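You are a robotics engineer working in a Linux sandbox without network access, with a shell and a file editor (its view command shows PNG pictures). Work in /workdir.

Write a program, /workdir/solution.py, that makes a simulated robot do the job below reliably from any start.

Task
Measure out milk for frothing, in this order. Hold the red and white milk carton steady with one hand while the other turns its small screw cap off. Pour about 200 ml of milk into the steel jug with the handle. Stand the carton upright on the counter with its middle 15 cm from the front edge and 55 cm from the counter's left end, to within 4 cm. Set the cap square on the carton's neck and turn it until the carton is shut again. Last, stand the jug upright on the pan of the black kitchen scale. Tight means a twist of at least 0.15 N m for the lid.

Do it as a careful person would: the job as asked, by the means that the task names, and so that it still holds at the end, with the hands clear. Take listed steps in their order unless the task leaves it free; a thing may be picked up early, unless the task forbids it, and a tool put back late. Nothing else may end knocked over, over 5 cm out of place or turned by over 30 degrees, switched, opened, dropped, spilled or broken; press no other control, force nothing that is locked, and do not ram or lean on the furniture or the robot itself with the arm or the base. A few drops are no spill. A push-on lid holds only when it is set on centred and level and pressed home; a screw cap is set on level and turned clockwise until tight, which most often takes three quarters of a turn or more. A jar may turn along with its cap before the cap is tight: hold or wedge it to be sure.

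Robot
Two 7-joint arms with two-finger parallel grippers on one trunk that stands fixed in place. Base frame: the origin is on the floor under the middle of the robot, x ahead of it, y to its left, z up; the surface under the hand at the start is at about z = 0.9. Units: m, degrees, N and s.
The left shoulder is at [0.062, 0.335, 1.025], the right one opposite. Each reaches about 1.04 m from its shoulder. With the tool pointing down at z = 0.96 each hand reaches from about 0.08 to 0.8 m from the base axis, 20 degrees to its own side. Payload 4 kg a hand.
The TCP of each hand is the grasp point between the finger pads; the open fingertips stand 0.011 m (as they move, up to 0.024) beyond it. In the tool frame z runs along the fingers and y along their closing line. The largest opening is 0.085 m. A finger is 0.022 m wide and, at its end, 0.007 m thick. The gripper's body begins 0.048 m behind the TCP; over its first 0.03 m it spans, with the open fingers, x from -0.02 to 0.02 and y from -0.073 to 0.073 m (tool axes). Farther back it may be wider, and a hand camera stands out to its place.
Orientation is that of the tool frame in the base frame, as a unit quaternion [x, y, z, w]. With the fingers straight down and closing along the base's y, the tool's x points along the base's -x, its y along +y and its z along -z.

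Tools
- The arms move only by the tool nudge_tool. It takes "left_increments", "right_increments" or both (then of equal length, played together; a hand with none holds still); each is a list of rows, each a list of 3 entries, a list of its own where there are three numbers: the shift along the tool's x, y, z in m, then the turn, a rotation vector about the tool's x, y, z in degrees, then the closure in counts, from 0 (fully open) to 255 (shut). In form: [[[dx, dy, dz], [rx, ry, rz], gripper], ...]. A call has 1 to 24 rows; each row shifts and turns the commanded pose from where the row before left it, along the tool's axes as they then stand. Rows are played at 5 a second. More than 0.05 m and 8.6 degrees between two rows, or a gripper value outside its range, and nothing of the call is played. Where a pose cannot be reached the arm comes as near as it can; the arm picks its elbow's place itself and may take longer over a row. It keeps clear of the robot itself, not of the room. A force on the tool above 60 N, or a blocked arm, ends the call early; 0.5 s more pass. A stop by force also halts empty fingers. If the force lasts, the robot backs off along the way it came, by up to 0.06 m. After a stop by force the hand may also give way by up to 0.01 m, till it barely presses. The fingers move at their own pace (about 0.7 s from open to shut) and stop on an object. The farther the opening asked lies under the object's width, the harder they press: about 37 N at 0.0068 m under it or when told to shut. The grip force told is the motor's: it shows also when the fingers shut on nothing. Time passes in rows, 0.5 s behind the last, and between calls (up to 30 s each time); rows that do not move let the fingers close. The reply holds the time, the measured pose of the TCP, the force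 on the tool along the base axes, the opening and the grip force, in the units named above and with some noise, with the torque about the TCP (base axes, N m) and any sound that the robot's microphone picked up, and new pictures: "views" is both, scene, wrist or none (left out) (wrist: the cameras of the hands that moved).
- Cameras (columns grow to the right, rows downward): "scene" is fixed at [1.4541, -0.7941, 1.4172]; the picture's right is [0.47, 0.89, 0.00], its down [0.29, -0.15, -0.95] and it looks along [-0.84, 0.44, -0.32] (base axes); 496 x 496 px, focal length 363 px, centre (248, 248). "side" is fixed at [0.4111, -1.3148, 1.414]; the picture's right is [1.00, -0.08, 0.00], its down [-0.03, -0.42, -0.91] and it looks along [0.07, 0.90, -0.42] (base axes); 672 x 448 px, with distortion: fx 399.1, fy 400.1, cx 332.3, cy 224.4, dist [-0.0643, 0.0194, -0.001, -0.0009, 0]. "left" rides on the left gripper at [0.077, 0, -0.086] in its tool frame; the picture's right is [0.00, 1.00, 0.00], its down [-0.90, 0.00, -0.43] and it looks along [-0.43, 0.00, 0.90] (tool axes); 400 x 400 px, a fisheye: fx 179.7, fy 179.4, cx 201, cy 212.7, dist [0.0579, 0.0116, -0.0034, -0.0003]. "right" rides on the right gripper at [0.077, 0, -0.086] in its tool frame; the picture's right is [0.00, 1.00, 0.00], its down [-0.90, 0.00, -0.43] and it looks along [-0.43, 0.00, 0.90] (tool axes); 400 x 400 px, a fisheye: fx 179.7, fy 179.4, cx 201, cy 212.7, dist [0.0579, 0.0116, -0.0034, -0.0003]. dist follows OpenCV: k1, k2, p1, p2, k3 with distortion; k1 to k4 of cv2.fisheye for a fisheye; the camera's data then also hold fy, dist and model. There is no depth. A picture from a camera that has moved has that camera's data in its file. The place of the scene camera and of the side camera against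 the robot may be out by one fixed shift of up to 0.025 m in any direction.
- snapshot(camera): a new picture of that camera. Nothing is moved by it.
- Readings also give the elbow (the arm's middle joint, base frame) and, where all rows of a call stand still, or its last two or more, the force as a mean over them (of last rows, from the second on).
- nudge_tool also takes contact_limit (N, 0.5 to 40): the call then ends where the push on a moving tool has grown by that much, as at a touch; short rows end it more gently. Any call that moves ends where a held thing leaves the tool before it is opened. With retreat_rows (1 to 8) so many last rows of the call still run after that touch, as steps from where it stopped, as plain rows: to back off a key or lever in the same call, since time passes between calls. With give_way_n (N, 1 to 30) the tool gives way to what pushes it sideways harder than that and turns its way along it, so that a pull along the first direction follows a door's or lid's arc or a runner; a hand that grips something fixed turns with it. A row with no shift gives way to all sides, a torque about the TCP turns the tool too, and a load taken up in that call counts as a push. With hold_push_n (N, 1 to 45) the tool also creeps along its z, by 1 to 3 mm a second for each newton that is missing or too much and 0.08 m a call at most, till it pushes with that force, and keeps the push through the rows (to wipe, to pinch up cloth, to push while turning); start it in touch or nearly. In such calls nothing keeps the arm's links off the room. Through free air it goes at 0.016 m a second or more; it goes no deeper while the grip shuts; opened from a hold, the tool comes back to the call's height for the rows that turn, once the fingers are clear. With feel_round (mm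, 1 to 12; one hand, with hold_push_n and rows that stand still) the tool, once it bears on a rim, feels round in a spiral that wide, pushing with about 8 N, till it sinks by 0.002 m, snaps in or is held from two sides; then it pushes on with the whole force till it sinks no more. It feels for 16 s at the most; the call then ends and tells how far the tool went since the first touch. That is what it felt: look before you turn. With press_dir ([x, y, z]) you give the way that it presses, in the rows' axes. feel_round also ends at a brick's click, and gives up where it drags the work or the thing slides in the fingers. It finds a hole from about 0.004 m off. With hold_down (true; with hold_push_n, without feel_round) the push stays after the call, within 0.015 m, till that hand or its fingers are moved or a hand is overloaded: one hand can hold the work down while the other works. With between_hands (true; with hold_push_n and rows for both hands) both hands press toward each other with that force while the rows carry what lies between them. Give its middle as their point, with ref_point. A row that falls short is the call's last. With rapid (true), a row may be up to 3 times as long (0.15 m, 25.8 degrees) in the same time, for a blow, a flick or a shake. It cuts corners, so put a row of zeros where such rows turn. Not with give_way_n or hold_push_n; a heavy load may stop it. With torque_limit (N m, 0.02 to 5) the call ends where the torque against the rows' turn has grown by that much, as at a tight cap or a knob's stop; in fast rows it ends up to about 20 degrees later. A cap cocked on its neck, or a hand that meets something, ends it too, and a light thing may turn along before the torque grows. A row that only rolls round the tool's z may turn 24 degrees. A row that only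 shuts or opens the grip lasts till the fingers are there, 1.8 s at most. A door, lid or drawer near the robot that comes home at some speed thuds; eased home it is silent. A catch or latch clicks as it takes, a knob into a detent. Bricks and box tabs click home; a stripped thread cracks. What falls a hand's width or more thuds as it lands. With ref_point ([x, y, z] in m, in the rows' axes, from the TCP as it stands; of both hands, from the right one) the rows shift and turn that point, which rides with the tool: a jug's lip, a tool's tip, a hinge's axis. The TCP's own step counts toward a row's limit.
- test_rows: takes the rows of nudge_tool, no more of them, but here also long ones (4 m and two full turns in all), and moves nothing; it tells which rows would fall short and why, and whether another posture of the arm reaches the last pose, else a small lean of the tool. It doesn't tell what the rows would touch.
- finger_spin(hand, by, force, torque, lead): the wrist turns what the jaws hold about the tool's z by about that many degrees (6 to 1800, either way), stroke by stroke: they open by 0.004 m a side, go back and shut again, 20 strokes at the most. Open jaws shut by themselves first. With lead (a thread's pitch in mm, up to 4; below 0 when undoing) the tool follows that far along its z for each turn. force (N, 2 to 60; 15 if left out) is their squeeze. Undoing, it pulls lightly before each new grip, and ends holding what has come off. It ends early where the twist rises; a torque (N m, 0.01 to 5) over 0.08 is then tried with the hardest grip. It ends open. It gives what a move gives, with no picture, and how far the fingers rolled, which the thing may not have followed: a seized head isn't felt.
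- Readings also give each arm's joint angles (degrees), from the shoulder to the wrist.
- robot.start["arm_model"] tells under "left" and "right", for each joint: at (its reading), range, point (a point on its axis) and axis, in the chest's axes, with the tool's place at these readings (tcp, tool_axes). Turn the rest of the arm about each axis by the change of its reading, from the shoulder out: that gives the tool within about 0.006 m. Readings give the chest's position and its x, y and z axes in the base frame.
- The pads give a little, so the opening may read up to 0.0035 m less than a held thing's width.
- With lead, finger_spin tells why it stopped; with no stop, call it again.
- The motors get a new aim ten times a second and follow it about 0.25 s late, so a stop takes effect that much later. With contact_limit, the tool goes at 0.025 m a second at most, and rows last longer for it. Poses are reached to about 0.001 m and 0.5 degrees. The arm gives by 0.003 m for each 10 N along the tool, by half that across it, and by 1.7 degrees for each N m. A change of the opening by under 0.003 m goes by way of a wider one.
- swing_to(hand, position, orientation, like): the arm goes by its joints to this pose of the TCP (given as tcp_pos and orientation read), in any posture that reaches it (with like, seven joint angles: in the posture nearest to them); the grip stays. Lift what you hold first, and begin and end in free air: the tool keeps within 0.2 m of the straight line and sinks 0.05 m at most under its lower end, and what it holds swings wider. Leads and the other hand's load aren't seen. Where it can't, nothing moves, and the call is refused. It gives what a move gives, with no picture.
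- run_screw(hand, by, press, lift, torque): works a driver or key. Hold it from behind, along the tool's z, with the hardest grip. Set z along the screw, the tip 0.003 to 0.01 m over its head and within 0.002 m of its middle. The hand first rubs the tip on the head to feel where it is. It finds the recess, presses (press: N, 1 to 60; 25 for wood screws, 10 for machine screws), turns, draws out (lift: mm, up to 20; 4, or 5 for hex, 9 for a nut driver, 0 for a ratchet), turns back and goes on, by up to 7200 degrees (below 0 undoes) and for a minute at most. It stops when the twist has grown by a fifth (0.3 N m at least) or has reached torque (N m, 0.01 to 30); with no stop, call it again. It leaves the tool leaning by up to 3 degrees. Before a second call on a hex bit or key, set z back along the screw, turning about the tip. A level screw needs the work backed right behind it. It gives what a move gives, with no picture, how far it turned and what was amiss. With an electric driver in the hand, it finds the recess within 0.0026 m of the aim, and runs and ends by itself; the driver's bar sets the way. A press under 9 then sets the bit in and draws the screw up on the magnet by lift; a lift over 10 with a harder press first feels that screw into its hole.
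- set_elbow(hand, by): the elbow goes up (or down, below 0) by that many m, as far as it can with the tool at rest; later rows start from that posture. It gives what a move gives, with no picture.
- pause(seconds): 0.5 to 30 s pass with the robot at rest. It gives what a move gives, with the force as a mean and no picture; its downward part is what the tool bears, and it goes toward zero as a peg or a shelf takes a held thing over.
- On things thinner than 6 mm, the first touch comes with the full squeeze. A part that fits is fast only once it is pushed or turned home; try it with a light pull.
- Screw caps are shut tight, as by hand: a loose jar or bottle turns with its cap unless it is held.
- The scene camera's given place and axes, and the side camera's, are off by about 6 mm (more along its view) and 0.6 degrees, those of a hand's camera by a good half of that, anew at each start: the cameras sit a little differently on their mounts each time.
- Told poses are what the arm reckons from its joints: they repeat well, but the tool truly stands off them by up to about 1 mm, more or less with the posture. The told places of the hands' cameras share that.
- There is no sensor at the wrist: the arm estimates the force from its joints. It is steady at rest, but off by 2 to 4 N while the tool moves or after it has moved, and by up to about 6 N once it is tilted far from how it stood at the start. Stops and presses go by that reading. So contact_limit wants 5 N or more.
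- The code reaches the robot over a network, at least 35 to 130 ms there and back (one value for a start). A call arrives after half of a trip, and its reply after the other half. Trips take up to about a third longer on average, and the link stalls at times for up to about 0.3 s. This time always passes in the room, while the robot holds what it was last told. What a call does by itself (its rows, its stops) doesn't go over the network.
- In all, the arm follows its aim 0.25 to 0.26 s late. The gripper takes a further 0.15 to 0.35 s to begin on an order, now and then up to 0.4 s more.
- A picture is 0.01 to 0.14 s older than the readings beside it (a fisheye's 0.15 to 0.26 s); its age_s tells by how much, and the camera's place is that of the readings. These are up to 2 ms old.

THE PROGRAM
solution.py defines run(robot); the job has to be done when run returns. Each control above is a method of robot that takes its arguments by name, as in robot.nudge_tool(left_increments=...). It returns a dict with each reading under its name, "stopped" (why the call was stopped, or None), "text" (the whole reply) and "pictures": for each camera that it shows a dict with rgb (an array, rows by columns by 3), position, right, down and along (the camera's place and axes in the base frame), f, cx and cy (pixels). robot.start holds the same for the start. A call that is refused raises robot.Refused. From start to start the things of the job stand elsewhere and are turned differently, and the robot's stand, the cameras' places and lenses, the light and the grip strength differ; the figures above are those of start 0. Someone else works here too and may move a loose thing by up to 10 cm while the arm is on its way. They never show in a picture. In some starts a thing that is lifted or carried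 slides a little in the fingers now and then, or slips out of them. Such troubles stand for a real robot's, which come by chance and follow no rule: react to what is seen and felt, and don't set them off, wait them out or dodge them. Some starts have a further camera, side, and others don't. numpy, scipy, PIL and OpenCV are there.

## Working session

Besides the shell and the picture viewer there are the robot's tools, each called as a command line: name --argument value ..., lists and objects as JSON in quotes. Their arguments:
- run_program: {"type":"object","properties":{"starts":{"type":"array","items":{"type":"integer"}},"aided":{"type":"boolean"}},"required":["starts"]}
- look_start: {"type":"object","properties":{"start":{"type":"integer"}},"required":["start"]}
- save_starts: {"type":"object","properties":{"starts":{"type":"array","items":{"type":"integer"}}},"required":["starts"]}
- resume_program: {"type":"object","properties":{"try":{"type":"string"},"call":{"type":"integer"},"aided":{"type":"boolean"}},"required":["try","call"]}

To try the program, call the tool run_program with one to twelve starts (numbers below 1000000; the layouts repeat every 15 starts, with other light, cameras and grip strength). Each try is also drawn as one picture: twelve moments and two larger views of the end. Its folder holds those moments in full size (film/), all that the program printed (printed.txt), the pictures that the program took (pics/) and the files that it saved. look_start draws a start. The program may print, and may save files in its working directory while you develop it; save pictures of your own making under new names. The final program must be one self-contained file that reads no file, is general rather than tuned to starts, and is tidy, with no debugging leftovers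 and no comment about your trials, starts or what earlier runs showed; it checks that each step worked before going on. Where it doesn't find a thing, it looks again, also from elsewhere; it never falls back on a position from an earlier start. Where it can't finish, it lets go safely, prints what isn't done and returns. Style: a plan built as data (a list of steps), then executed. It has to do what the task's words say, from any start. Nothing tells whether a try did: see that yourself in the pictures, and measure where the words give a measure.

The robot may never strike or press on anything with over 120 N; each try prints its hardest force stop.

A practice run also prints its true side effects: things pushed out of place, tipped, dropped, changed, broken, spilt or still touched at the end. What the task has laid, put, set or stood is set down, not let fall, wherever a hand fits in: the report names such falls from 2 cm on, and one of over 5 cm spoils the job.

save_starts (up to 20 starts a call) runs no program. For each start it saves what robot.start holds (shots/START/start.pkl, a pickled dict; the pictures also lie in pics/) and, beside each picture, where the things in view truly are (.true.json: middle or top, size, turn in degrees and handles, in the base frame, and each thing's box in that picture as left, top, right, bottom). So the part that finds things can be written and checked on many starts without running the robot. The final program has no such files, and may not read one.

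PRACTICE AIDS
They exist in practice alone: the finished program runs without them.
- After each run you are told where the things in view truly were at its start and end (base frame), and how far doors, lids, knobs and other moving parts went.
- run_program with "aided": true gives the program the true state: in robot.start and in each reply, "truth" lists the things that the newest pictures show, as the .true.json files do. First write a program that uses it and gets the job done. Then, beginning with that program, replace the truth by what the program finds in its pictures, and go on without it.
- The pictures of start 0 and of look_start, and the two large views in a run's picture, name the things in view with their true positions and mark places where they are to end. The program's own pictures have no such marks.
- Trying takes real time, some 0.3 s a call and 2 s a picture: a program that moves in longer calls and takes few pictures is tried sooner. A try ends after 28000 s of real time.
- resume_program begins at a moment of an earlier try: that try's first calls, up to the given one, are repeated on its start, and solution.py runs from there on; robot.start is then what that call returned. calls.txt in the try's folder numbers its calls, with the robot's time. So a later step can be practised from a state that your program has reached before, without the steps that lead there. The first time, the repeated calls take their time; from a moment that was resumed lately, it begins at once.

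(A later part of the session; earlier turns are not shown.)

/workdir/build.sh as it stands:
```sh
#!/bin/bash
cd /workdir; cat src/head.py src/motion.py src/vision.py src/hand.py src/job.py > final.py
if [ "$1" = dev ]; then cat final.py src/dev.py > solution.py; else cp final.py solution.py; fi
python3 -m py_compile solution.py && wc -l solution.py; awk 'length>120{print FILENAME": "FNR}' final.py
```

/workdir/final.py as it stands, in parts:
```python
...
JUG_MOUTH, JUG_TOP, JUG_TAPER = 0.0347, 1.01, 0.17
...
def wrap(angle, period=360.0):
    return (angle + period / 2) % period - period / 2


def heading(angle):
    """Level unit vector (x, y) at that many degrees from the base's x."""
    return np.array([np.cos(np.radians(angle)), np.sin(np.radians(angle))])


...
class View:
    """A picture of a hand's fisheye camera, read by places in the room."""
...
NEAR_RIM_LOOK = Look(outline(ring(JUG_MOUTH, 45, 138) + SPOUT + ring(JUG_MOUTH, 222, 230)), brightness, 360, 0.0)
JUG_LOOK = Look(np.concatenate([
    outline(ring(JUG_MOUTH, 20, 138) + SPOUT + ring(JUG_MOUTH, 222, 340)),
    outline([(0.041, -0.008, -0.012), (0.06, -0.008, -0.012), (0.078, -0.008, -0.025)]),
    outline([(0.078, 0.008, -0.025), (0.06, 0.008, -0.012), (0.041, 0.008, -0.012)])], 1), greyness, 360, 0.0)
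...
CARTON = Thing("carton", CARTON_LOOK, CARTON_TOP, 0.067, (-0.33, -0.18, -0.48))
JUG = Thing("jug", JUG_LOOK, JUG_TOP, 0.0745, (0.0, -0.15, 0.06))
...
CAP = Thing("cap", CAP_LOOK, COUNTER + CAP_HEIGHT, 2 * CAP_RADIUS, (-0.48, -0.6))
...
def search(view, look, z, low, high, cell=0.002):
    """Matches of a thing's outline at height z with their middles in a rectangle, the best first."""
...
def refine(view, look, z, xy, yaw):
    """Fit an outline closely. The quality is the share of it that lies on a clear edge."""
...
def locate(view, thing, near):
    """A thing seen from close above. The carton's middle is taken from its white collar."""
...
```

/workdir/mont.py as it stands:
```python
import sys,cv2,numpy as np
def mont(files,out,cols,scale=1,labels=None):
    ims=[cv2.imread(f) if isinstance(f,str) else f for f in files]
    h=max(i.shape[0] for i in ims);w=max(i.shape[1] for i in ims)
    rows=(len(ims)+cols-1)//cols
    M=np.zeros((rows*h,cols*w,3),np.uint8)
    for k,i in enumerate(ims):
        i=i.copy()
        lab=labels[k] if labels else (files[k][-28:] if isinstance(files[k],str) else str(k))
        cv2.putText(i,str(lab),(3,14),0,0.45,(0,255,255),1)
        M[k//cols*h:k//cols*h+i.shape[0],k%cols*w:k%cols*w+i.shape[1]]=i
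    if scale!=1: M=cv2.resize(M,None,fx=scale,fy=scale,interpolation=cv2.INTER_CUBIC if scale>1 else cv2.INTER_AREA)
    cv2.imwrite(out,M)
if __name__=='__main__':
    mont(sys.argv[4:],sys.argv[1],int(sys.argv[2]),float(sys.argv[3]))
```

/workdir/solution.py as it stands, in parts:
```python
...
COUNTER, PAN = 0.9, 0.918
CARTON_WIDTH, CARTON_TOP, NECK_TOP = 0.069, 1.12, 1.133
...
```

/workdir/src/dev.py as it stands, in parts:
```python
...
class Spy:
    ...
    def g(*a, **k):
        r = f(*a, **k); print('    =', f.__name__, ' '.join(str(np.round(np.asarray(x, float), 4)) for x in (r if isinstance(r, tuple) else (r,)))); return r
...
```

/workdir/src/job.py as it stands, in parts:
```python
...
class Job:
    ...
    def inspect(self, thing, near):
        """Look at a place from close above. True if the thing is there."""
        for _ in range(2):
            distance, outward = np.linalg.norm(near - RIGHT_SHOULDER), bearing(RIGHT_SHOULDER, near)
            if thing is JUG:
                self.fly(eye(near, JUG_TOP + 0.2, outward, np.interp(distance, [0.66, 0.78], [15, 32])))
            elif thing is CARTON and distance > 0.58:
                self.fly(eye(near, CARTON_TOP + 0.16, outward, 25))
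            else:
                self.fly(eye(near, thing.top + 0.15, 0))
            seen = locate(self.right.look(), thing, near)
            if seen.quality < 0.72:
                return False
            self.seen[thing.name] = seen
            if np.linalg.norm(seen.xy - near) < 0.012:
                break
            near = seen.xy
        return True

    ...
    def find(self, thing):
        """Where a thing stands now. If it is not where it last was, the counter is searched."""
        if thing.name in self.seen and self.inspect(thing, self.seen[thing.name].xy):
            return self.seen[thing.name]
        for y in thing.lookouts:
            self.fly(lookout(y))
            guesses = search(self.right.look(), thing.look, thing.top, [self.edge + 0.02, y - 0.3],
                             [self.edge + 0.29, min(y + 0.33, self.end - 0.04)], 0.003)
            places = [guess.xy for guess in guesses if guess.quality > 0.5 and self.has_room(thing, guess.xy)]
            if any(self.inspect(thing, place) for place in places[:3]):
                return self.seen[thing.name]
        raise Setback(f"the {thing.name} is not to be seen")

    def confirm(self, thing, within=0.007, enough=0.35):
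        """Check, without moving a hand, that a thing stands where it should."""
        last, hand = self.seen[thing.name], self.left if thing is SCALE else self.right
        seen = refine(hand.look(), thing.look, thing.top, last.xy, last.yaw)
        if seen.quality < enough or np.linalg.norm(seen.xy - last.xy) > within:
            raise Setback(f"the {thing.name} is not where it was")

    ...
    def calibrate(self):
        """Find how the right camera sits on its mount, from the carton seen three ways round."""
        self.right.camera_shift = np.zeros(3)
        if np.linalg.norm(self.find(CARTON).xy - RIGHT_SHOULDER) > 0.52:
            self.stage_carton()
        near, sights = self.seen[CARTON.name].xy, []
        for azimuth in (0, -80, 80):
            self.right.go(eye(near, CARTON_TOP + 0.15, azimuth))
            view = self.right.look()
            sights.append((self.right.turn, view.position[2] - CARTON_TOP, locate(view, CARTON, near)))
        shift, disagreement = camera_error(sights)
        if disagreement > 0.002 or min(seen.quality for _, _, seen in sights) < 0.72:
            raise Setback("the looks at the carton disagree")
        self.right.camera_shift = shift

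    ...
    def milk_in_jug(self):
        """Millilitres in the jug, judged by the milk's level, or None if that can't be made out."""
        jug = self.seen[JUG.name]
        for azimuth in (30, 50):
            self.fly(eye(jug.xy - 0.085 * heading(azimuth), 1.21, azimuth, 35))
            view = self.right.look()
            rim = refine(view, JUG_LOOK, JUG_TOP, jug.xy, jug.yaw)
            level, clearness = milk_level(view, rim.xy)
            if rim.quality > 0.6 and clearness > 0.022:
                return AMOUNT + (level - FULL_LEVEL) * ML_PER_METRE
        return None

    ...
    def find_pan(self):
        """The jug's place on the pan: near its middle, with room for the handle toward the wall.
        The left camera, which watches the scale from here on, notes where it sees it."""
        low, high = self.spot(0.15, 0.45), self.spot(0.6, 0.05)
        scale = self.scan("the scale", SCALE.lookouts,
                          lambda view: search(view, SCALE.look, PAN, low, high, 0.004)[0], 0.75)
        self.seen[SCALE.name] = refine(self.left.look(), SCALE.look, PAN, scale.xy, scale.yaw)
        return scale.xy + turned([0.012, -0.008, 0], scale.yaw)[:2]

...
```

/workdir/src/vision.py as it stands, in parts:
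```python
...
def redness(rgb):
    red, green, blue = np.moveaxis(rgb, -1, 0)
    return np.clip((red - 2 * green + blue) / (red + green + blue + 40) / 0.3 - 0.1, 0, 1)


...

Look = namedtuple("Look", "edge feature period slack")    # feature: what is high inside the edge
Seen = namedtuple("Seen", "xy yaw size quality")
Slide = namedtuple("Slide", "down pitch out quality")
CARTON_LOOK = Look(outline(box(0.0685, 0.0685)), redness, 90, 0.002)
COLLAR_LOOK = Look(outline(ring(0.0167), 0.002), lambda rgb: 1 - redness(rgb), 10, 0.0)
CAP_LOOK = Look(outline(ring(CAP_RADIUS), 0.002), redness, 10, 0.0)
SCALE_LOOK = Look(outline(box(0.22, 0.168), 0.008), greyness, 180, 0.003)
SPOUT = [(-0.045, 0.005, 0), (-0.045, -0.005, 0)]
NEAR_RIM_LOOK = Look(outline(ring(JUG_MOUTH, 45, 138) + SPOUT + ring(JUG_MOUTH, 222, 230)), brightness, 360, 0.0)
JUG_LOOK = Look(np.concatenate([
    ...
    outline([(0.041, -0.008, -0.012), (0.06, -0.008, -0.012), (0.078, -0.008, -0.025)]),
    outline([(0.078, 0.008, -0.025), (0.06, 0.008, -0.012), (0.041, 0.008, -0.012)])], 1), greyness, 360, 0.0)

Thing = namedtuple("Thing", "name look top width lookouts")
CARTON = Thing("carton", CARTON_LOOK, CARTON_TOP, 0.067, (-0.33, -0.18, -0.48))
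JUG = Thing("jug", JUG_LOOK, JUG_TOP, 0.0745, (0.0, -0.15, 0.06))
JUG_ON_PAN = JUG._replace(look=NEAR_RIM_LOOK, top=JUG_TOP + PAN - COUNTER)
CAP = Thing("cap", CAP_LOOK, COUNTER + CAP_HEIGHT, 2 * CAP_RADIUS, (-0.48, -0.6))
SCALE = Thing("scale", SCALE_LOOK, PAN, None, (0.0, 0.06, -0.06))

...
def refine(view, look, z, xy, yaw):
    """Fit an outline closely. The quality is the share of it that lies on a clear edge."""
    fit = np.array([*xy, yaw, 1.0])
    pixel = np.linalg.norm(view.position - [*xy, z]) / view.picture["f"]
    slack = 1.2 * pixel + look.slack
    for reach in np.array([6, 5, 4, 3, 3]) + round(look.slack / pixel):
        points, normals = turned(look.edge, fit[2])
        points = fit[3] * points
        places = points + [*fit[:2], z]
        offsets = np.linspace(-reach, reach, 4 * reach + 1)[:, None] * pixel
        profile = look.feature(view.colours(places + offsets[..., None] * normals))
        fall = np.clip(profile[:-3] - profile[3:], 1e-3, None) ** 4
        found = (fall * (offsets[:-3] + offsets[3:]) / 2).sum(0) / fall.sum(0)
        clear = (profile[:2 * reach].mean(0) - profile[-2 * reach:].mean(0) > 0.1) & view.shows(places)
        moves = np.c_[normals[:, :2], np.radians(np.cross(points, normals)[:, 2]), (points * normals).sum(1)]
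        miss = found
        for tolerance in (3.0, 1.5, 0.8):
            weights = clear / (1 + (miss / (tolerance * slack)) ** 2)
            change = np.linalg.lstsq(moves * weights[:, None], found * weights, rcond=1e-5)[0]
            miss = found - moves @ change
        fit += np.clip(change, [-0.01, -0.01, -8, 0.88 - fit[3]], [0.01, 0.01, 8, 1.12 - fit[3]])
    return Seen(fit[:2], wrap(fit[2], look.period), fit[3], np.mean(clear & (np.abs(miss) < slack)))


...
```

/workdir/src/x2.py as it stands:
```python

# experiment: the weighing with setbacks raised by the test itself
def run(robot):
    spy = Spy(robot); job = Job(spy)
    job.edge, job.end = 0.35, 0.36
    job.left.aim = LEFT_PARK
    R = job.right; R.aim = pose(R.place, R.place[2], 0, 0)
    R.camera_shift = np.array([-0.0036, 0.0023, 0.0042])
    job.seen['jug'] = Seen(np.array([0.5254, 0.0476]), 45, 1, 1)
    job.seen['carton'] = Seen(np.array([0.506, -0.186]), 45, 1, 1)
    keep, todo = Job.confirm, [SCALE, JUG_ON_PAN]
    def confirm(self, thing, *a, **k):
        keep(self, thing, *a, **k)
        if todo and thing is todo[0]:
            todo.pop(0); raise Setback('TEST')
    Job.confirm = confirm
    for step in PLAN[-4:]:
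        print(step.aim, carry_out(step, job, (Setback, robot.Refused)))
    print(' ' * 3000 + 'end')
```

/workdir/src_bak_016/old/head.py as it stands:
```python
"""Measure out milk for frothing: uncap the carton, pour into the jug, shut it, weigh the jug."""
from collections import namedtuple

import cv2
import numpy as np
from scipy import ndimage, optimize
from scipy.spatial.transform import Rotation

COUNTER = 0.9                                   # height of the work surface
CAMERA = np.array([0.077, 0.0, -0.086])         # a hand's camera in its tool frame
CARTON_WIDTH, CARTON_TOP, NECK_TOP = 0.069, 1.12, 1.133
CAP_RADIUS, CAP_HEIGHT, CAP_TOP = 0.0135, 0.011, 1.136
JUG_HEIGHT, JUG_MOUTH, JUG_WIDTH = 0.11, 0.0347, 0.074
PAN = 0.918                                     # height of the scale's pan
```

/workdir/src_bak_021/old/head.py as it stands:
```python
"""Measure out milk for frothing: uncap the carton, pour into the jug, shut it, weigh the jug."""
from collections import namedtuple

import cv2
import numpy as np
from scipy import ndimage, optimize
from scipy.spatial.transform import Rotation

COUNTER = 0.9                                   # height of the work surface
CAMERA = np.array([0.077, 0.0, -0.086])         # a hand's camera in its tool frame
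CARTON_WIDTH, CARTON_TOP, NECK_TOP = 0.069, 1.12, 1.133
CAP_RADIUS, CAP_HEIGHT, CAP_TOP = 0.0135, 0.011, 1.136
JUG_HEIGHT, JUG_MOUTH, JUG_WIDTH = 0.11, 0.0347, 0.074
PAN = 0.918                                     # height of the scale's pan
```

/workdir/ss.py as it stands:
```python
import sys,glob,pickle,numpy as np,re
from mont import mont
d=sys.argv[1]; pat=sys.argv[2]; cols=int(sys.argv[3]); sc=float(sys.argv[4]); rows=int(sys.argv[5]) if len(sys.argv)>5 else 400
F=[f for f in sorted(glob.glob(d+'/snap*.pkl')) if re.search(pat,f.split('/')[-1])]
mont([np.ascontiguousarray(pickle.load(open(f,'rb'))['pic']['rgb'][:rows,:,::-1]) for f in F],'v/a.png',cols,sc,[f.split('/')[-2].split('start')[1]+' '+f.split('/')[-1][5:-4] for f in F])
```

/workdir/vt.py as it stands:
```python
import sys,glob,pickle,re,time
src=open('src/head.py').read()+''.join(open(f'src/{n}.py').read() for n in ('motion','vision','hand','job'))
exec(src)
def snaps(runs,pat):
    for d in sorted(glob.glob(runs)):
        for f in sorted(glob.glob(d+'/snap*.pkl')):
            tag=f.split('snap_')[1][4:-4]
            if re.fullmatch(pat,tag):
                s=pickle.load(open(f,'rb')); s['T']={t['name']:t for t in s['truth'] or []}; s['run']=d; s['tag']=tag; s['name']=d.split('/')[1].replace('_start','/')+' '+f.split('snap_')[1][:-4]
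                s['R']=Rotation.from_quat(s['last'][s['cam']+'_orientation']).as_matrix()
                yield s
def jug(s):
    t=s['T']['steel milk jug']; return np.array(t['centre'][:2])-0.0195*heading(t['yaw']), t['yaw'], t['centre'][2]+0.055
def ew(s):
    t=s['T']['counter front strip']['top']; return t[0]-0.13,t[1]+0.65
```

```bash
cd /workdir; python3 ss.py 'runs/023_start24' 'snap_0(02|05|06|08|10|11)_' 3 1.2 330
```

```text
(no output)
```

View /workdir/v/a.png

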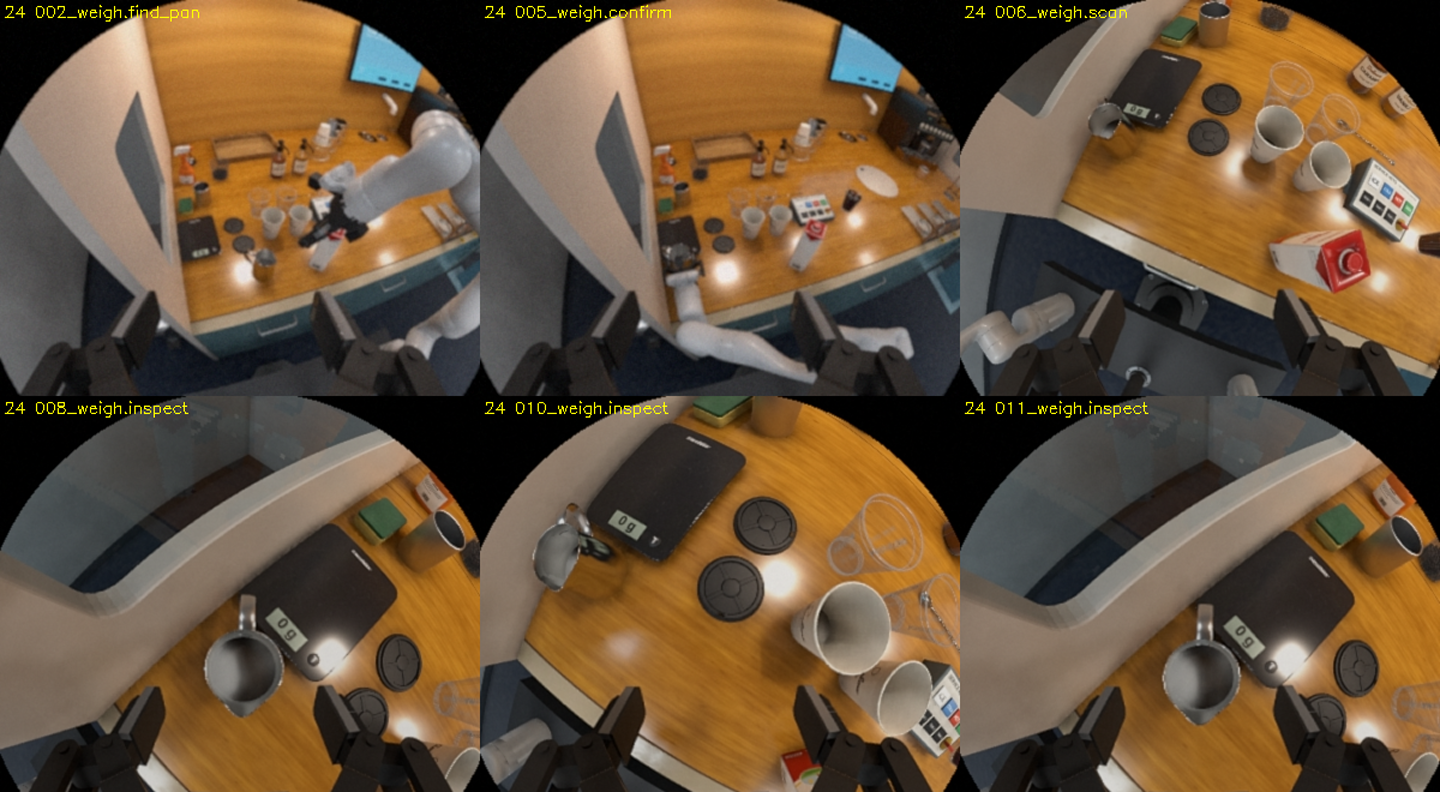

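```bash
cd /workdir; cat > t30.py <<'E'
from vt import *
T=[];F=[]
rng=np.random.default_rng(0)
for s in snaps('runs/0[12]*',r'(stage_jug|weigh|pour|top_up)\.inspect'):
    if 'steel milk jug' not in s['T'] or s['cam']!='right': continue
    v=View(s['pic'],s['R']@s['cal'])
    if not 1.19<v.position[2]<1.23: continue
    J,yaw,top=jug(s)
    if s['T']['steel milk jug'].get('tilt',0)>3: continue
    for near in [v.position[:2]]+[v.position[:2]+rng.uniform(-.12,.12,2) for _ in range(2)]:
        if near[0]>0.7: continue
        try: r=locate(v,JUG,near)
        except Exception as e: print('ERR',s['name'],e); continue
        d=np.linalg.norm(r.xy-J)
        if d<0.012 and abs(wrap(r.yaw-yaw))<15:
            if near is not None and np.allclose(near,v.position[:2]): T.append((r.quality,r.size,s['name']))
        else: F.append((r.quality,r.size,d,wrap(r.yaw-yaw),s['name']))
T.sort(); F.sort(reverse=True)
print(len(T),'size',min(t[1] for t in T),max(t[1] for t in T)); print([(round(t[0],2),round(t[1],2),t[2][:14]) for t in T[:45]])
print(len(F)); 
for f in F[:12]: print(np.round(f[:4],2),f[4])
print('in size')
for f in [f for f in F if .95<f[1]<1.1][:14]: print(np.round(f[:4],2),f[4])
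E
time python3 t30.py
```

```text
145 size 0.9870635829118735 1.0479131779615343
[(np.float64(0.65), np.float64(1.02), '023/24 033_wei'), (np.float64(0.65), np.float64(1.02), '023/24 060_wei'), (np.float64(0.65), np.float64(1.04), '023/24 016_wei'), (np.float64(0.65), np.float64(1.04), '023/24 082_wei'), (np.float64(0.66), np.float64(1.02), '023/24 052_wei'), (np.float64(0.66), np.float64(1.03), '023/24 008_wei'), (np.float64(0.66), np.float64(1.04), '023/24 071_wei'), (np.float64(0.66), np.float64(1.04), '023/24 063_wei'), (np.float64(0.66), np.float64(1.04), '023/24 027_wei'), (np.float64(0.66), np.float64(1.04), '023/24 049_wei'), (np.float64(0.67), np.float64(1.02), '023/24 038_wei'), (np.float64(0.67), np.float64(1.02), '023/24 077_wei'), (np.float64(0.67), np.float64(1.02), '023/24 055_wei'), (np.float64(0.67), np.float64(1.03), '023/24 074_wei'), (np.float64(0.67), np.float64(1.03), '023/24 041_wei'), (np.float64(0.67), np.float64(1.03), '023/24 044_wei'), (np.float64(0.67), np.float64(1.04), '023/24 066_wei'), (np.float64(0.68), np.float64(1.02), '023/24 011_wei'), (np.float64(0.68), np.float64(1.03), '023/24 019_wei'), (np.float64(0.68), np.float64(1.03), '023/24 030_wei'), (np.float64(0.68), np.float64(1.04), '023/24 022_wei'), (np.float64(0.69), np.float64(0.99), '020/1 016_stag'), (np.float64(0.8), np.float64(0.99), '019/13 013_sta'), (np.float64(0.82), np.float64(1.0), '014/10 012_sta'), (np.float64(0.84), np.float64(1.0), '013/11 012_sta'), (np.float64(0.85), np.float64(1.0), '013/10 012_sta'), (np.float64(0.87), np.float64(0.99), '020/11 012_sta'), (np.float64(0.87), np.float64(1.0), '020/10 014_sta'), (np.float64(0.87), np.float64(1.0), '020/3 014_stag'), (np.float64(0.87), np.float64(1.0), '019/8 028_stag'), (np.float64(0.87), np.float64(1.01), '021/24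 012_sta'), (np.float64(0.87), np.float64(1.01), '021/21 012_sta'), (np.float64(0.87), np.float64(1.04), '020/1 019_stag'), (np.float64(0.87), np.float64(1.05), '017/1 002_weig'), (np.float64(0.88), np.float64(0.99), '014/11 012_sta'), (np.float64(0.88), np.float64(1.0), '016/10 012_sta'), (np.float64(0.88), np.float64(1.0), '020/3 012_stag'), (np.float64(0.88), np.float64(1.01), '013/1 014_stag'), (np.float64(0.88), np.float64(1.03), '019/0 044_weig'), (np.float64(0.88), np.float64(1.04), '014/14 053_wei'), (np.float64(0.89), np.float64(1.0), '016/3 012_stag'), (np.float64(0.89), np.float64(1.01), '021/24 014_sta'), (np.float64(0.89), np.float64(1.01), '020/1 014_stag'), (np.float64(0.89), np.float64(1.02), '014/1 039_stag'), (np.float64(0.89), np.float64(1.03), '020/10 044_wei')]
271
[ 0.72  0.88  0.2  63.67] 020/1 012_stage_jug.inspect
[   0.71    0.88    0.14 -107.35] 020/11 012_stage_jug.inspect
[  0.7    0.88   0.14 116.09] 016/10 016_stage_jug.inspect
[  0.69   0.89   0.13 -46.14] 021/21 048_weigh.inspect
[  0.69   0.88   0.13 -39.76] 013/6 014_stage_jug.inspect
[  0.69   0.88   0.09 -33.6 ] 016/3 028_stage_jug.inspect
[ 0.68  0.88  0.18 20.36] 019/13 013_stage_jug.inspect
[  0.68   0.88   0.13 -28.58] 020/7 014_stage_jug.inspect
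[  0.68   0.88   0.13 -33.12] 014/7 049_weigh.inspect
[  0.68   0.88   0.09 -33.77] 016/3 014_stage_jug.inspect
[  0.67   0.89   0.1  -56.61] 016/1 042_weigh.inspect
[  0.67   0.88   0.15 -32.8 ] 019/12 015_stage_jug.inspect
in size
[4.8000e-01 1.0600e+00 1.0000e-02 1.5224e+02] 014/1 080_weigh.inspect
[  0.46   1.06   0.28 -88.28] 014/1 098_weigh.inspect
[ 0.43  1.    0.18 -6.51] 020/1 049_weigh.inspect
[  0.43   1.     0.18 -15.56] 016/1 014_stage_jug.inspect
[  0.41   1.03   0.09 -11.83] 014/1 084_weigh.inspect
[   0.4     1.04    0.17 -105.04] 016/3 083_weigh.inspect
[ 0.4   1.01  0.19 97.77] 019/5 012_stage_jug.inspect
[ 0.39  1.    0.09 85.93] 014/1 078_weigh.inspect
[3.900e-01 9.800e-01 1.700e-01 1.712e+02] 016/3 028_stage_jug.inspect
[ 0.38  1.    0.09 86.64] 014/1 094_weigh.inspect
[ 0.37  0.99  0.09 85.99] 014/1 078_weigh.inspect
[ 3.6000e-01  1.0200e+00  9.0000e-02 -1.4105e+02] 021/21 048_weigh.inspect
[3.6000e-01 1.0100e+00 7.0000e-02 1.3151e+02] 023/24 016_weigh.inspect
[ 3.6000e-01  1.0000e+00  7.0000e-02 -1.7561e+02] 023/24 063_weigh.inspect
real	0m57.168s
user	0m56.368s
sys	0m0.179s
```

```bash
cd /workdir; python3 - <<'E'
import glob,re,numpy as np,collections
D=collections.defaultdict(list)
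for d in sorted(glob.glob('/workdir/runs/019*')+glob.glob('/workdir/runs/02[01]*')):
    L=open(d+'/printed.txt').read().split('\n'); n=0
    for i,l in enumerate(L):
        m=re.match(r'  snap \d+ (\S+)',l)
        if m: tag=m.group(1)
        m=re.match(r'    = (locate|refine) \[\s*(\S+)\s+(\S+)\s*\] (\S+) (\S+) (\S+)',l)
        if not m: continue
        if tag=='weigh.confirm': t=tag+str(n%3); n+=1
        else: t=tag
        D[t].append((float(m.group(5)),float(m.group(6))))
for k,v in sorted(D.items()):
    a=np.array(v); s=np.sort(a[:,0]); print(k,len(v),'size',np.round(s[:4],3),np.round(s[-3:],3),'q',np.round(np.sort(a[:,1])[:5],2))
E
cat > t31.py <<'E'
from vt import *
out=collections=None
R={}
for s in snaps('runs/0[12]*',r'.*\.find'):
    if s['cam']!='right' or 'counter front strip' not in s['T'] or int(s['run'][5:8])<13 or s['run'][5:8]=='023': continue
    v=View(s['pic'],s['R']@s['cal']); e,w=ew(s); y=v.position[1]
    if s['tag'].startswith(('stage_jug','weigh')) and 'steel milk jug' in s['T']: th=JUG; P=jug(s)[0]
    elif s['tag'].startswith(('calibrate','stage_carton')) and 'milk carton' in s['T']: th=CARTON; P=np.array(s['T']['milk carton']['centre'][:2])
    elif s['tag'].startswith(('uncap','recap')) and 'lid' in s['T']: th=CAP; P=np.array(s['T']['lid']['centre'][:2])
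    else: continue
    G=search(v,th.look,th.top,[e+.02,y-.3],[e+.29,min(y+.33,w-.04)],.003)
    k=[i for i,g in enumerate(G) if np.linalg.norm(g.xy-P)<.02]
    R.setdefault(th.name,[]).append((s['name'][:12],k[0],round(G[k[0]].quality,2),round(G[k[0]].size,2)) if k else (s['name'][:12],None,0,0))
for n,r in R.items(): print(n,len(r),'worst q',sorted(r,key=lambda a:a[2])[:6],'\n sizes',sorted(a[3] for a in r)[:8],max(a[3] for a in r))
E
python3 t31.py | sed 's/np.float64//g'
```

```text
calibrate 54 size [0.919 0.925 0.925 0.952] [1.051 1.051 1.055] q [1. 1. 1. 1. 1.]
calibrate.confirm 2 size [0.987 1.006] [0.987 1.006] q [0.98 1.  ]
calibrate.inspect 22 size [0.926 0.949 0.966 0.979] [1.027 1.032 1.052] q [1. 1. 1. 1. 1.]
hold_carton.confirm 56 size [0.994 0.995 0.996 0.997] [1.004 1.004 1.004] q [1. 1. 1. 1. 1.]
hold_carton.inspect 28 size [0.991 0.992 0.994 0.995] [1.002 1.002 1.002] q [1. 1. 1. 1. 1.]
leave_carton.inspect 18 size [0.996 0.997 0.998 0.998] [1.004 1.004 1.004] q [1. 1. 1. 1. 1.]
pour.confirm 92 size [0.998 0.998 0.999 0.999] [1.039 1.04  1.041] q [0.51 0.52 0.52 0.53 0.53]
recap.inspect 54 size [0.946 0.951 0.956 0.961] [1.005 1.005 1.006] q [0.98 0.98 1.   1.   1.  ]
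stage_carton.confirm 30 size [0.987 0.989 0.994 0.995] [1.026 1.031 1.041] q [0.76 0.88 0.88 0.91 0.97]
stage_carton.inspect 60 size [0.993 0.993 0.994 0.994] [1.005 1.006 1.006] q [1. 1. 1. 1. 1.]
stage_jug.confirm 21 size [0.984 0.986 0.99  0.993] [1.012 1.015 1.016] q [0.11 0.64 0.64 0.65 0.71]
stage_jug.inspect 52 size [0.889 0.889 0.988 0.989] [1.022 1.032 1.035] q [0.6  0.61 0.71 0.8  0.87]
stand_carton.inspect 18 size [0.993 0.997 0.997 0.998] [1.003 1.004 1.005] q [1. 1. 1. 1. 1.]
uncap.inspect 36 size [0.938 0.954 0.954 0.954] [1.004 1.004 1.007] q [1. 1. 1. 1. 1.]
weigh.confirm0 18 size [0.98  0.983 0.984 0.986] [1.039 1.046 1.066] q [0.41 0.45 0.46 0.47 0.51]
weigh.confirm1 18 size [0.951 0.955 0.956 0.956] [0.988 0.99  0.993] q [0.75 0.81 0.86 0.86 0.86]
weigh.confirm2 18 size [0.997 1.004 1.005 1.012] [1.081 1.097 1.105] q [0.71 0.76 0.78 0.78 0.78]
weigh.inspect 18 size [1.005 1.017 1.02  1.02 ] [1.039 1.04  1.045] q [0.88 0.89 0.9  0.91 0.91]
carton 36 worst q [('019/12 003_c', 0, (0.73), (0.9)), ('016/4 003_ca', 0, (0.75), (0.88)), ('021/21 003_c', 0, (0.79), (0.88)), ('013/6 002_ca', 0, (0.84), (0.9)), ('016/3 003_ca', 0, (0.9), (0.97)), ('020/3 003_ca', 0, (0.9), (0.97))] 
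 sizes [(0.88), (0.88), (0.9), (0.9), (0.92), (0.94), (0.95), (0.96)] 1.02
jug 49 worst q [('014/1 081_we', 4, (0.49), (1.07)), ('014/1 083_we', 1, (0.52), (0.96)), ('014/1 097_we', 2, (0.54), (1.07)), ('014/1 089_we', 2, (0.55), (1.05)), ('014/1 091_we', 1, (0.55), (0.98)), ('014/1 099_we', 1, (0.55), (0.99))] 
 sizes [(0.95), (0.95), (0.96), (0.96), (0.98), (0.98), (0.98), (0.98)] 1.07
```

```bash
cd /workdir; cat > t32.py <<'E'
from vt import *
rng=np.random.default_rng(0)
for pat,sel in ((r'weigh\.confirm',lambda v:v.position[2]<1.17),(r'pour\.confirm',lambda v:True)):
  out={'full':[],'near':[]}; fal={'full':[],'near':[]}
  for s in snaps('runs/0[12]*',pat):
    if int(s['run'][5:8])<19 or s['cam']!='right' or 'steel milk jug' not in s['T']: continue
    v=View(s['pic'],s['R']@s['cal'])
    if not sel(v): continue
    J,yaw,top=jug(s)
    for n,look in (('full',JUG_LOOK),('near',NEAR_RIM_LOOK)):
        r=refine(v,look,JUG_TOP,J,yaw); out[n].append((r.quality,*(r.xy-J)*1000))
        for _ in range(12 if 'weigh' in pat else 4):
            p=J+rng.uniform(.02,.1)*heading(rng.uniform(0,360)); r=refine(v,look,JUG_TOP,p,yaw)
            fal[n].append((r.quality,np.linalg.norm(r.xy-p)))
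  for n in out:
    a=np.array(out[n]); f=np.array(fal[n])
    print(pat,n,len(a),'q',np.round(np.sort(a[:,0])[:8],2),'off',a[:,1:].mean(0).round(1),a[:,1:].std(0).round(1),'false pass',[round(float(np.mean((f[:,0]>t)&(f[:,1]<.007))),3) for t in (.2,.25,.3,.35,.45,.55)])
E
python3 t32.py
```

```text
weigh\.confirm full 20 q [0.41 0.44 0.45 0.48 0.49 0.52 0.52 0.54] off [0.3 1.7] [1.8 1.1] false pass [0.021, 0.013, 0.0, 0.0, 0.0, 0.0]
weigh\.confirm near 20 q [0.02 0.02 0.15 0.17 0.17 0.2  0.34 0.34] off [6.  0.2] [11.3  5.2] false pass [0.042, 0.029, 0.017, 0.013, 0.004, 0.0]
pour\.confirm full 92 q [0.51 0.51 0.52 0.53 0.53 0.54 0.55 0.55] off [0.5 1.1] [1.  0.9] false pass [0.003, 0.0, 0.0, 0.0, 0.0, 0.0]
pour\.confirm near 92 q [0. 0. 0. 0. 0. 0. 0. 0.] off [0.1 1.2] [5.8 4.9] false pass [0.043, 0.041, 0.03, 0.027, 0.024, 0.014]
```

```bash
cd /workdir; python3 - <<'E'
p='src/vision.py'; s=open(p).read()
s=s.replace('''Look = namedtuple("Look", "edge feature period slack")    # feature: what is high inside the edge
''','''# How a thing looks: its outline, what is high inside that, the turn after which it repeats, how far
# the edge may stray, and the least share of its size at which it still counts (less is a cup's lid).
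Look = namedtuple("Look", "edge feature period slack smallest", defaults=(0.0, 0.0))
''')
s=s.replace("lambda rgb: 1 - redness(rgb), 10, 0.0)","lambda rgb: 1 - redness(rgb), 10)")
s=s.replace("redness, 10, 0.0)","redness, 10)")
s=s.replace("brightness, 360, 0.0)","brightness, 360)")
s=s.replace('''(0.041, 0.008, -0.012)])], 1), greyness, 360, 0.0)''','''(0.041, 0.008, -0.012)])], 1),
    greyness, 360, smallest=0.92)''')
s=s.replace('''Thing = namedtuple("Thing", "name look top width lookouts")
CARTON = Thing("carton", CARTON_LOOK, CARTON_TOP, 0.067, (-0.33, -0.18, -0.48))
JUG = Thing("jug", JUG_LOOK, JUG_TOP, 0.0745, (0.0, -0.15, 0.06))''','''# A thing: its look, the quality that makes it sure, its top, its width in the fingers, where to look from.
Thing = namedtuple("Thing", "name look sure top width lookouts")
CARTON = Thing("carton", CARTON_LOOK, 0.72, CARTON_TOP, 0.067, (-0.33, -0.18, -0.48))
JUG = Thing("jug", JUG_LOOK, 0.56, JUG_TOP, 0.0745, (0.0, -0.15, 0.06))''')
s=s.replace('CAP = Thing("cap", CAP_LOOK, COUNTER','CAP = Thing("cap", CAP_LOOK, 0.72, COUNTER')
s=s.replace('SCALE = Thing("scale", SCALE_LOOK, PAN','SCALE = Thing("scale", SCALE_LOOK, 0.75, PAN')
s=s.replace('''    return Seen(fit[:2], wrap(fit[2], look.period), fit[3], np.mean(clear & (np.abs(miss) < slack)))''','''    quality = np.mean(clear & (np.abs(miss) < slack)) if fit[3] > look.smallest else 0.0
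    return Seen(fit[:2], wrap(fit[2], look.period), fit[3], quality)''')
open(p,'w').write(s)
p='src/job.py'; s=open(p).read()
s=s.replace("if seen.quality < 0.72:","if seen.quality < thing.sure:")
s=s.replace("min(seen.quality for _, _, seen in sights) < 0.72:","min(seen.quality for _, _, seen in sights) < CARTON.sure:")
s=s.replace("low, high, 0.004)[0], 0.75)","low, high, 0.004)[0], SCALE.sure)")
s=s.replace("if rim.quality > 0.6 and clearness","if rim.quality > JUG.sure and clearness")
s=s.replace("within=0.007, enough=0.35","within=0.007, enough=0.28")
s=s.replace("if guess.quality > 0.5 and","if guess.quality > 0.42 and")
open(p,'w').write(s)
E
./build.sh dev; cat src/x2.py >> solution.py; sed -i 's/^for s in snaps(.runs\/0\[12\]\*.,r.\.\*\\.find.):/&/' t31.py; sed -i "s/ or s\['run'\]\[5:8\]=='023'//" t31.py; sed -i "s/R.setdefault(th.name,\[\]).append((s\['name'\]\[:12\],k\[0\]/R.setdefault(th.name,[]).append((s['name'][:12],k[0]/" t31.py; echo "print(sorted([(a[1],a[0]) for a in R['jug'] if a[1]])[-10:])" >> t31.py; python3 t31.py | sed 's/np.float64//g'
```

```text
1056 solution.py
carton 36 worst q [('019/12 003_c', 0, (0.73), (0.9)), ('016/4 003_ca', 0, (0.75), (0.88)), ('021/21 003_c', 0, (0.79), (0.88)), ('013/6 002_ca', 0, (0.84), (0.9)), ('016/3 003_ca', 0, (0.9), (0.97)), ('020/3 003_ca', 0, (0.9), (0.97))] 
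 sizes [(0.88), (0.88), (0.9), (0.9), (0.92), (0.94), (0.95), (0.96)] 1.02
jug 70 worst q [('023/24 012_w', None, 0, 0), ('023/24 023_w', None, 0, 0), ('023/24 034_w', None, 0, 0), ('023/24 045_w', None, 0, 0), ('023/24 056_w', None, 0, 0), ('023/24 067_w', None, 0, 0)] 
 sizes [0, 0, 0, 0, 0, 0, 0, (0.95)] 1.07
[(1, '023/24 064_w'), (1, '023/24 069_w'), (1, '023/24 080_w'), (2, '014/1 089_we'), (2, '023/24 009_w'), (2, '023/24 020_w'), (2, '023/24 031_w'), (2, '023/24 053_w'), (3, '014/1 081_we'), (3, '023/24 075_w')]
```

resume_program --try "021_start24" --call 130 --aided true

```text
start 24: the program ran to its end; ended at 412 s after 80 calls; force stops 0; side effects: none; picture: runs/024_start24/film.png
truly, at the start (base frame, m): milk carton middle [0.496, -0.271, 1.016], turned -2.0 degrees; steel milk jug middle [0.453, -0.008, 0.955], turned -24.0 degrees; counter front strip top [0.48, -0.3, 0.9], turned -90.0 degrees; kitchen scale pan top [0.768, 0.26, 0.918], turned -90.0 degrees; lid middle [0.496, -0.271, 1.131], turned -2.0 degrees
truly, at the end (base frame, m): milk carton middle [0.506, -0.186, 1.016], turned -45.0 degrees; steel milk jug middle [0.77, 0.276, 0.973], turned 61.0 degrees; counter front strip top [0.48, -0.3, 0.9], turned -90.0 degrees; kitchen scale pan top [0.768, 0.26, 0.918], turned -90.0 degrees; lid middle [0.506, -0.186, 1.131], turned -133.0 degrees; paper cup middle [0.68, -0.16, 0.959], turned -100.0 degrees; left tray key middle [0.705, -0.314, 0.942], slid to -0.0 (shut 0.0, open 0.002); paper cup middle [0.695, -0.045, 0.959], turned -80.0 degrees; middle tray key middle [0.705, -0.358, 0.942], slid to -0.0 (shut 0.0, open 0.002); ice key middle [0.752, -0.314, 0.955], slid to -0.0 (shut 0.0, open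 0.002); right tray key middle [0.705, -0.402, 0.942], slid to -0.0 (shut 0.0, open 0.002); cold water key middle [0.752, -0.358, 0.955], slid to -0.0 (shut 0.0, open 0.002); pump switch middle [0.704, -0.446, 0.948], turned to 90.0 degrees (shut 0.0, open 90.0)
truly, parts that move: left tray key slides from 0 (shut) to 2 (open) mm: -0 at the start, -0 to -0 on the way, -0 at the end; middle tray key slides from 0 (shut) to 2 (open) mm: -0 at the start, -0 to -0 on the way, -0 at the end; ice key slides from 0 (shut) to 2 (open) mm: -0 at the start, -0 to -0 on the way, -0 at the end; right tray key slides from 0 (shut) to 2 (open) mm: -0 at the start, -0 to -0 on the way, -0 at the end; cold water key slides from 0 (shut) to 2 (open) mm: -0 at the start, -0 to -0 on the way, -0 at the end; pump switch turns from 0 (shut) to 90 (open) degrees: 90 at the start, 90 to 90 on the way, 90 at the end; hot tap key slides from 0 (shut) to 2 (open) mm: -0 at the start, -0 to -0 on the way, -0 at the end; kitchen scale tare button slides from 0 (shut) to 2 (open) mm: -0 at the start, -0 to -0 on the way, -0 at the end
                                                                                                                                                                                                                                                                                                                                                                                                                                                                                                                                                                                                                                                                                                                                                                                                                                                                                                                                                                                                                                                                                                                                                                                                                                                                                                                       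                                                                                                                                                                                                                                                                                                                                                                                                                                                                                                                                                                                                                                                                                                                                                                                                                                                                                                                                                                                                                                                                                                                                                                                                                                                                         end
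```

```bash
cd /workdir; cat runs/024_start24/printed.txt | sed 's/ F\[[^]]*\]//; s/ C\[.*//' | cut -c1-200 | sed -n '24,110p' | grep -v carry
```

```text
  308.7 recover.jaws r (2s) P[0.5789,0.2595,0.97] J[77,61,18,62,71,54,-115] w0.0851 g0.0 E[0.15,0.03,1.23] 
  309.5 recover.jaws r (2s) P[0.5788,0.2595,0.9697] J[77,61,18,62,71,54,-115] w0.0851 g0.0 E[0.15,0.03,1.23] 
  312.5 recover.feel r (3s) P[0.5216,0.2597,0.9883] J[82,57,18,67,70,58,-117] w0.0851 g0.1 E[0.11,0.02,1.25] 
  313.3 recover.withdraw l (1s) P[0.2001,0.2199,1.5296] J[25,-24,-23,45,22,106,-20] w0.0851 g0.0 t31.81 
  316.4 recover.withdraw r (3s) P[0.3211,-0.0045,1.2197] J[65,7,0,70,18,93,-61] w0.0851 g0.0 E[0.09,-0.29,1.44] 
  320.2 recover.swing r (4s) P[0.3974,-0.3303,1.2677] J[2,-4,2,71,0,98,0] w0.0851 g0.1 E[0.03,-0.34,1.44] 
  322.6 recover.swing l (3s) P[0.1995,0.1196,1.2202] J[51,-7,-5,81,0,106,-1] w0.0851 g0.1 t89.85 
  324.4 recover.fly r (2s) P[0.3984,-0.4798,1.2661] J[-12,1,20,67,-8,99,29] w0.0851 g0.0 E[0.06,-0.34,1.45] 
  327.8 weigh l (4s) P[0.2023,0.2206,1.5297] J[28,-23,-24,44,24,107,-21] w0.0851 g0.1 t32.48 
  331.1 weigh.fly r (5s) P[0.412,-0.0163,1.2616] J[29,11,-25,60,14,91,-24] w0.0851 g0.0 E[0.13,-0.3,1.44] 
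  snap 6 weigh.scan
  snap 7 weigh.find_pan
  335.3 weigh.fly r (4s) P[0.5658,0.2453,1.0983] J[41,45,-22,41,20,64,-7] w0.0851 g0.1 E[0.29,-0.14,1.32] 
  snap 8 weigh.inspect
    = locate [0.5851 0.2602] 46.298 1.0219 0.6701
  339.5 weigh.bring_jug r (4s) P[0.5088,0.26,1.0404] J[90,54,32,67,57,53,-107] w0.0851 g0.1 E[0.07,0.01,1.27] 
  snap 9 weigh.confirm
    = refine [0.5861 0.262 ] 45.9564 1.0214 0.3814
  344.9 weigh.feel r (6s) P[0.5799,0.2608,0.9678] J[83,63,33,63,58,47,-112] w0.0851 g0.0 E[0.11,0.04,1.21] 
  346.8 weigh.jaws r (3s) P[0.5799,0.2608,0.9676] J[83,64,33,62,57,48,-111] w0.0784 g35.1 E[0.11,0.04,1.21] 
  snap 10 weigh.confirm
    = refine [0.7522 0.2696] -0.5105 0.9695 0.8247
  359.8 weigh.feel r (3s) P[0.7569,0.2594,0.9859] J[63,65,32,54,65,20,-103] w0.0784 g34.5 E[0.24,0.01,1.2] 
  361.8 weigh.jaws r (4s) P[0.757,0.2594,0.9864] J[63,65,32,53,65,20,-103] w0.0851 g0.1 E[0.24,0.01,1.2] 
  363.2 weigh.back_off r (2s) P[0.693,0.24,1.0] J[76,60,46,70,70,14,-118] w0.0851 g0.2 E[0.16,0.03,1.23] 
  365.0 weigh r (3s) P[0.6433,0.2282,1.0855] J[51,46,-8,52,48,50,-60] w0.0851 g0.2 E[0.25,-0.1,1.32] 
  snap 11 weigh.confirm
    = refine [0.7657 0.2639] 61.1489 1.0705 0.8293
While trying to stand the jug on the scale: TEST
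  365.9 recover.jaws r (1s) P[0.6434,0.2284,1.0854] J[51,46,-8,52,48,50,-61] w0.0851 g0.0 E[0.25,-0.1,1.32] 
  369.0 recover.feel r (3s) P[0.5982,0.216,1.124] J[54,39,-8,57,48,53,-62] w0.0851 g0.0 E[0.22,-0.12,1.35] 
  369.8 recover.withdraw l (1s) P[0.2,0.2194,1.5305] J[28,-24,-24,44,24,107,-21] w0.0851 g0.1 t31.94 
  372.4 recover.withdraw r (3s) P[0.3545,-0.0331,1.2211] J[39,4,-17,74,14,87,-40] w0.0851 g0.0 E[0.08,-0.32,1.44] 
  375.1 recover.swing r (3s) P[0.3972,-0.3302,1.2676] J[2,-5,2,72,0,98,0] w0.0851 g0.1 E[0.03,-0.34,1.44] 
  377.6 recover.swing l (2s) P[0.2002,0.1204,1.2203] J[47,-7,-7,80,-1,106,1] w0.0851 g0.1 t90.00 
  379.4 recover.fly r (2s) P[0.3978,-0.4797,1.2664] J[-12,1,19,67,-8,100,28] w0.0851 g0.1 E[0.07,-0.34,1.45] 
  382.8 weigh l (5s) P[0.1996,0.2194,1.5303] J[25,-24,-23,44,22,106,-20] w0.0851 g0.1 t31.83 
  386.3 weigh.fly r (5s) P[0.4139,-0.0166,1.2613] J[28,11,-25,60,14,90,-25] w0.0851 g0.1 E[0.13,-0.3,1.44] 
  snap 12 weigh.scan
  387.4 weigh.fly r (2s) P[0.4154,0.043,1.2614] J[38,18,-25,50,21,94,-31] w0.0851 g0.0 E[0.16,-0.26,1.43] 
  snap 13 weigh.scan
  389.2 weigh.fly r (3s) P[0.4109,-0.0747,1.262] J[22,6,-22,65,10,91,-21] w0.0851 g0.0 E[0.1,-0.32,1.44] 
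  snap 14 weigh.scan
  snap 15 weigh.find_pan
  392.9 weigh r (6s) P[0.6434,0.2255,1.0862] J[50,45,-10,52,50,51,-61] w0.0851 g0.0 E[0.26,-0.1,1.32] 
  snap 16 weigh.confirm
    = refine [0.7632 0.2631] 62.985 1.0434 0.8293
stand the jug on the scale True
  snap 17 display
display True
  394.6 withdraw.jaws r (2s) P[0.6422,0.2265,1.0853] J[50,45,-10,52,50,51,-62] w0.0851 g0.0 E[0.26,-0.1,1.32] 
  397.6 withdraw.feel r (5s) P[0.5989,0.2143,1.1243] J[52,39,-11,57,49,54,-62] w0.0851 g0.0 E[0.23,-0.12,1.35] 
  398.4 withdraw l (1s) P[0.1994,0.22,1.5294] J[26,-24,-23,45,21,106,-20] w0.0851 g0.1 t32.02 
  400.9 withdraw r (4s) P[0.3537,-0.0333,1.2183] J[37,4,-19,75,14,86,-40] w0.0851 g0.1 E[0.08,-0.32,1.45] 
  403.8 withdraw.swing r (4s) P[0.3981,-0.3303,1.2668] J[0,-4,0,72,0,98,0] w0.0851 g0.0 E[0.03,-0.34,1.44] 
  406.1 withdraw.swing l (4s) P[0.1997,0.1202,1.2199] J[47,-7,-8,80,-1,106,0] w0.0851 g0.1 t90.05 
  407.9 withdraw.fly r (3s) P[0.397,-0.4803,1.2669] J[-13,1,18,67,-8,100,28] w0.0851 g0.0 E[0.07,-0.34,1.45] 
take the hands clear True
  408.7 leave_carton.fly r (2s) P[0.3977,-0.4788,1.2666] J[-13,0,18,67,-8,99,28] w0.0851 g0.0 E[0.06,-0.34,1.45] 
  411.4 leave_carton.fly r (4s) P[0.4282,-0.1861,1.1852] J[16,12,-7,67,2,101,-22] w0.0851 g0.0 E[0.15,-0.31,1.44] 
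  snap 18 leave_carton.inspect
    = locate [ 0.5069 -0.1865] -44.5567 1.0029 1.0
see the carton still at its place True
                                                                                                                                                                                                        
```

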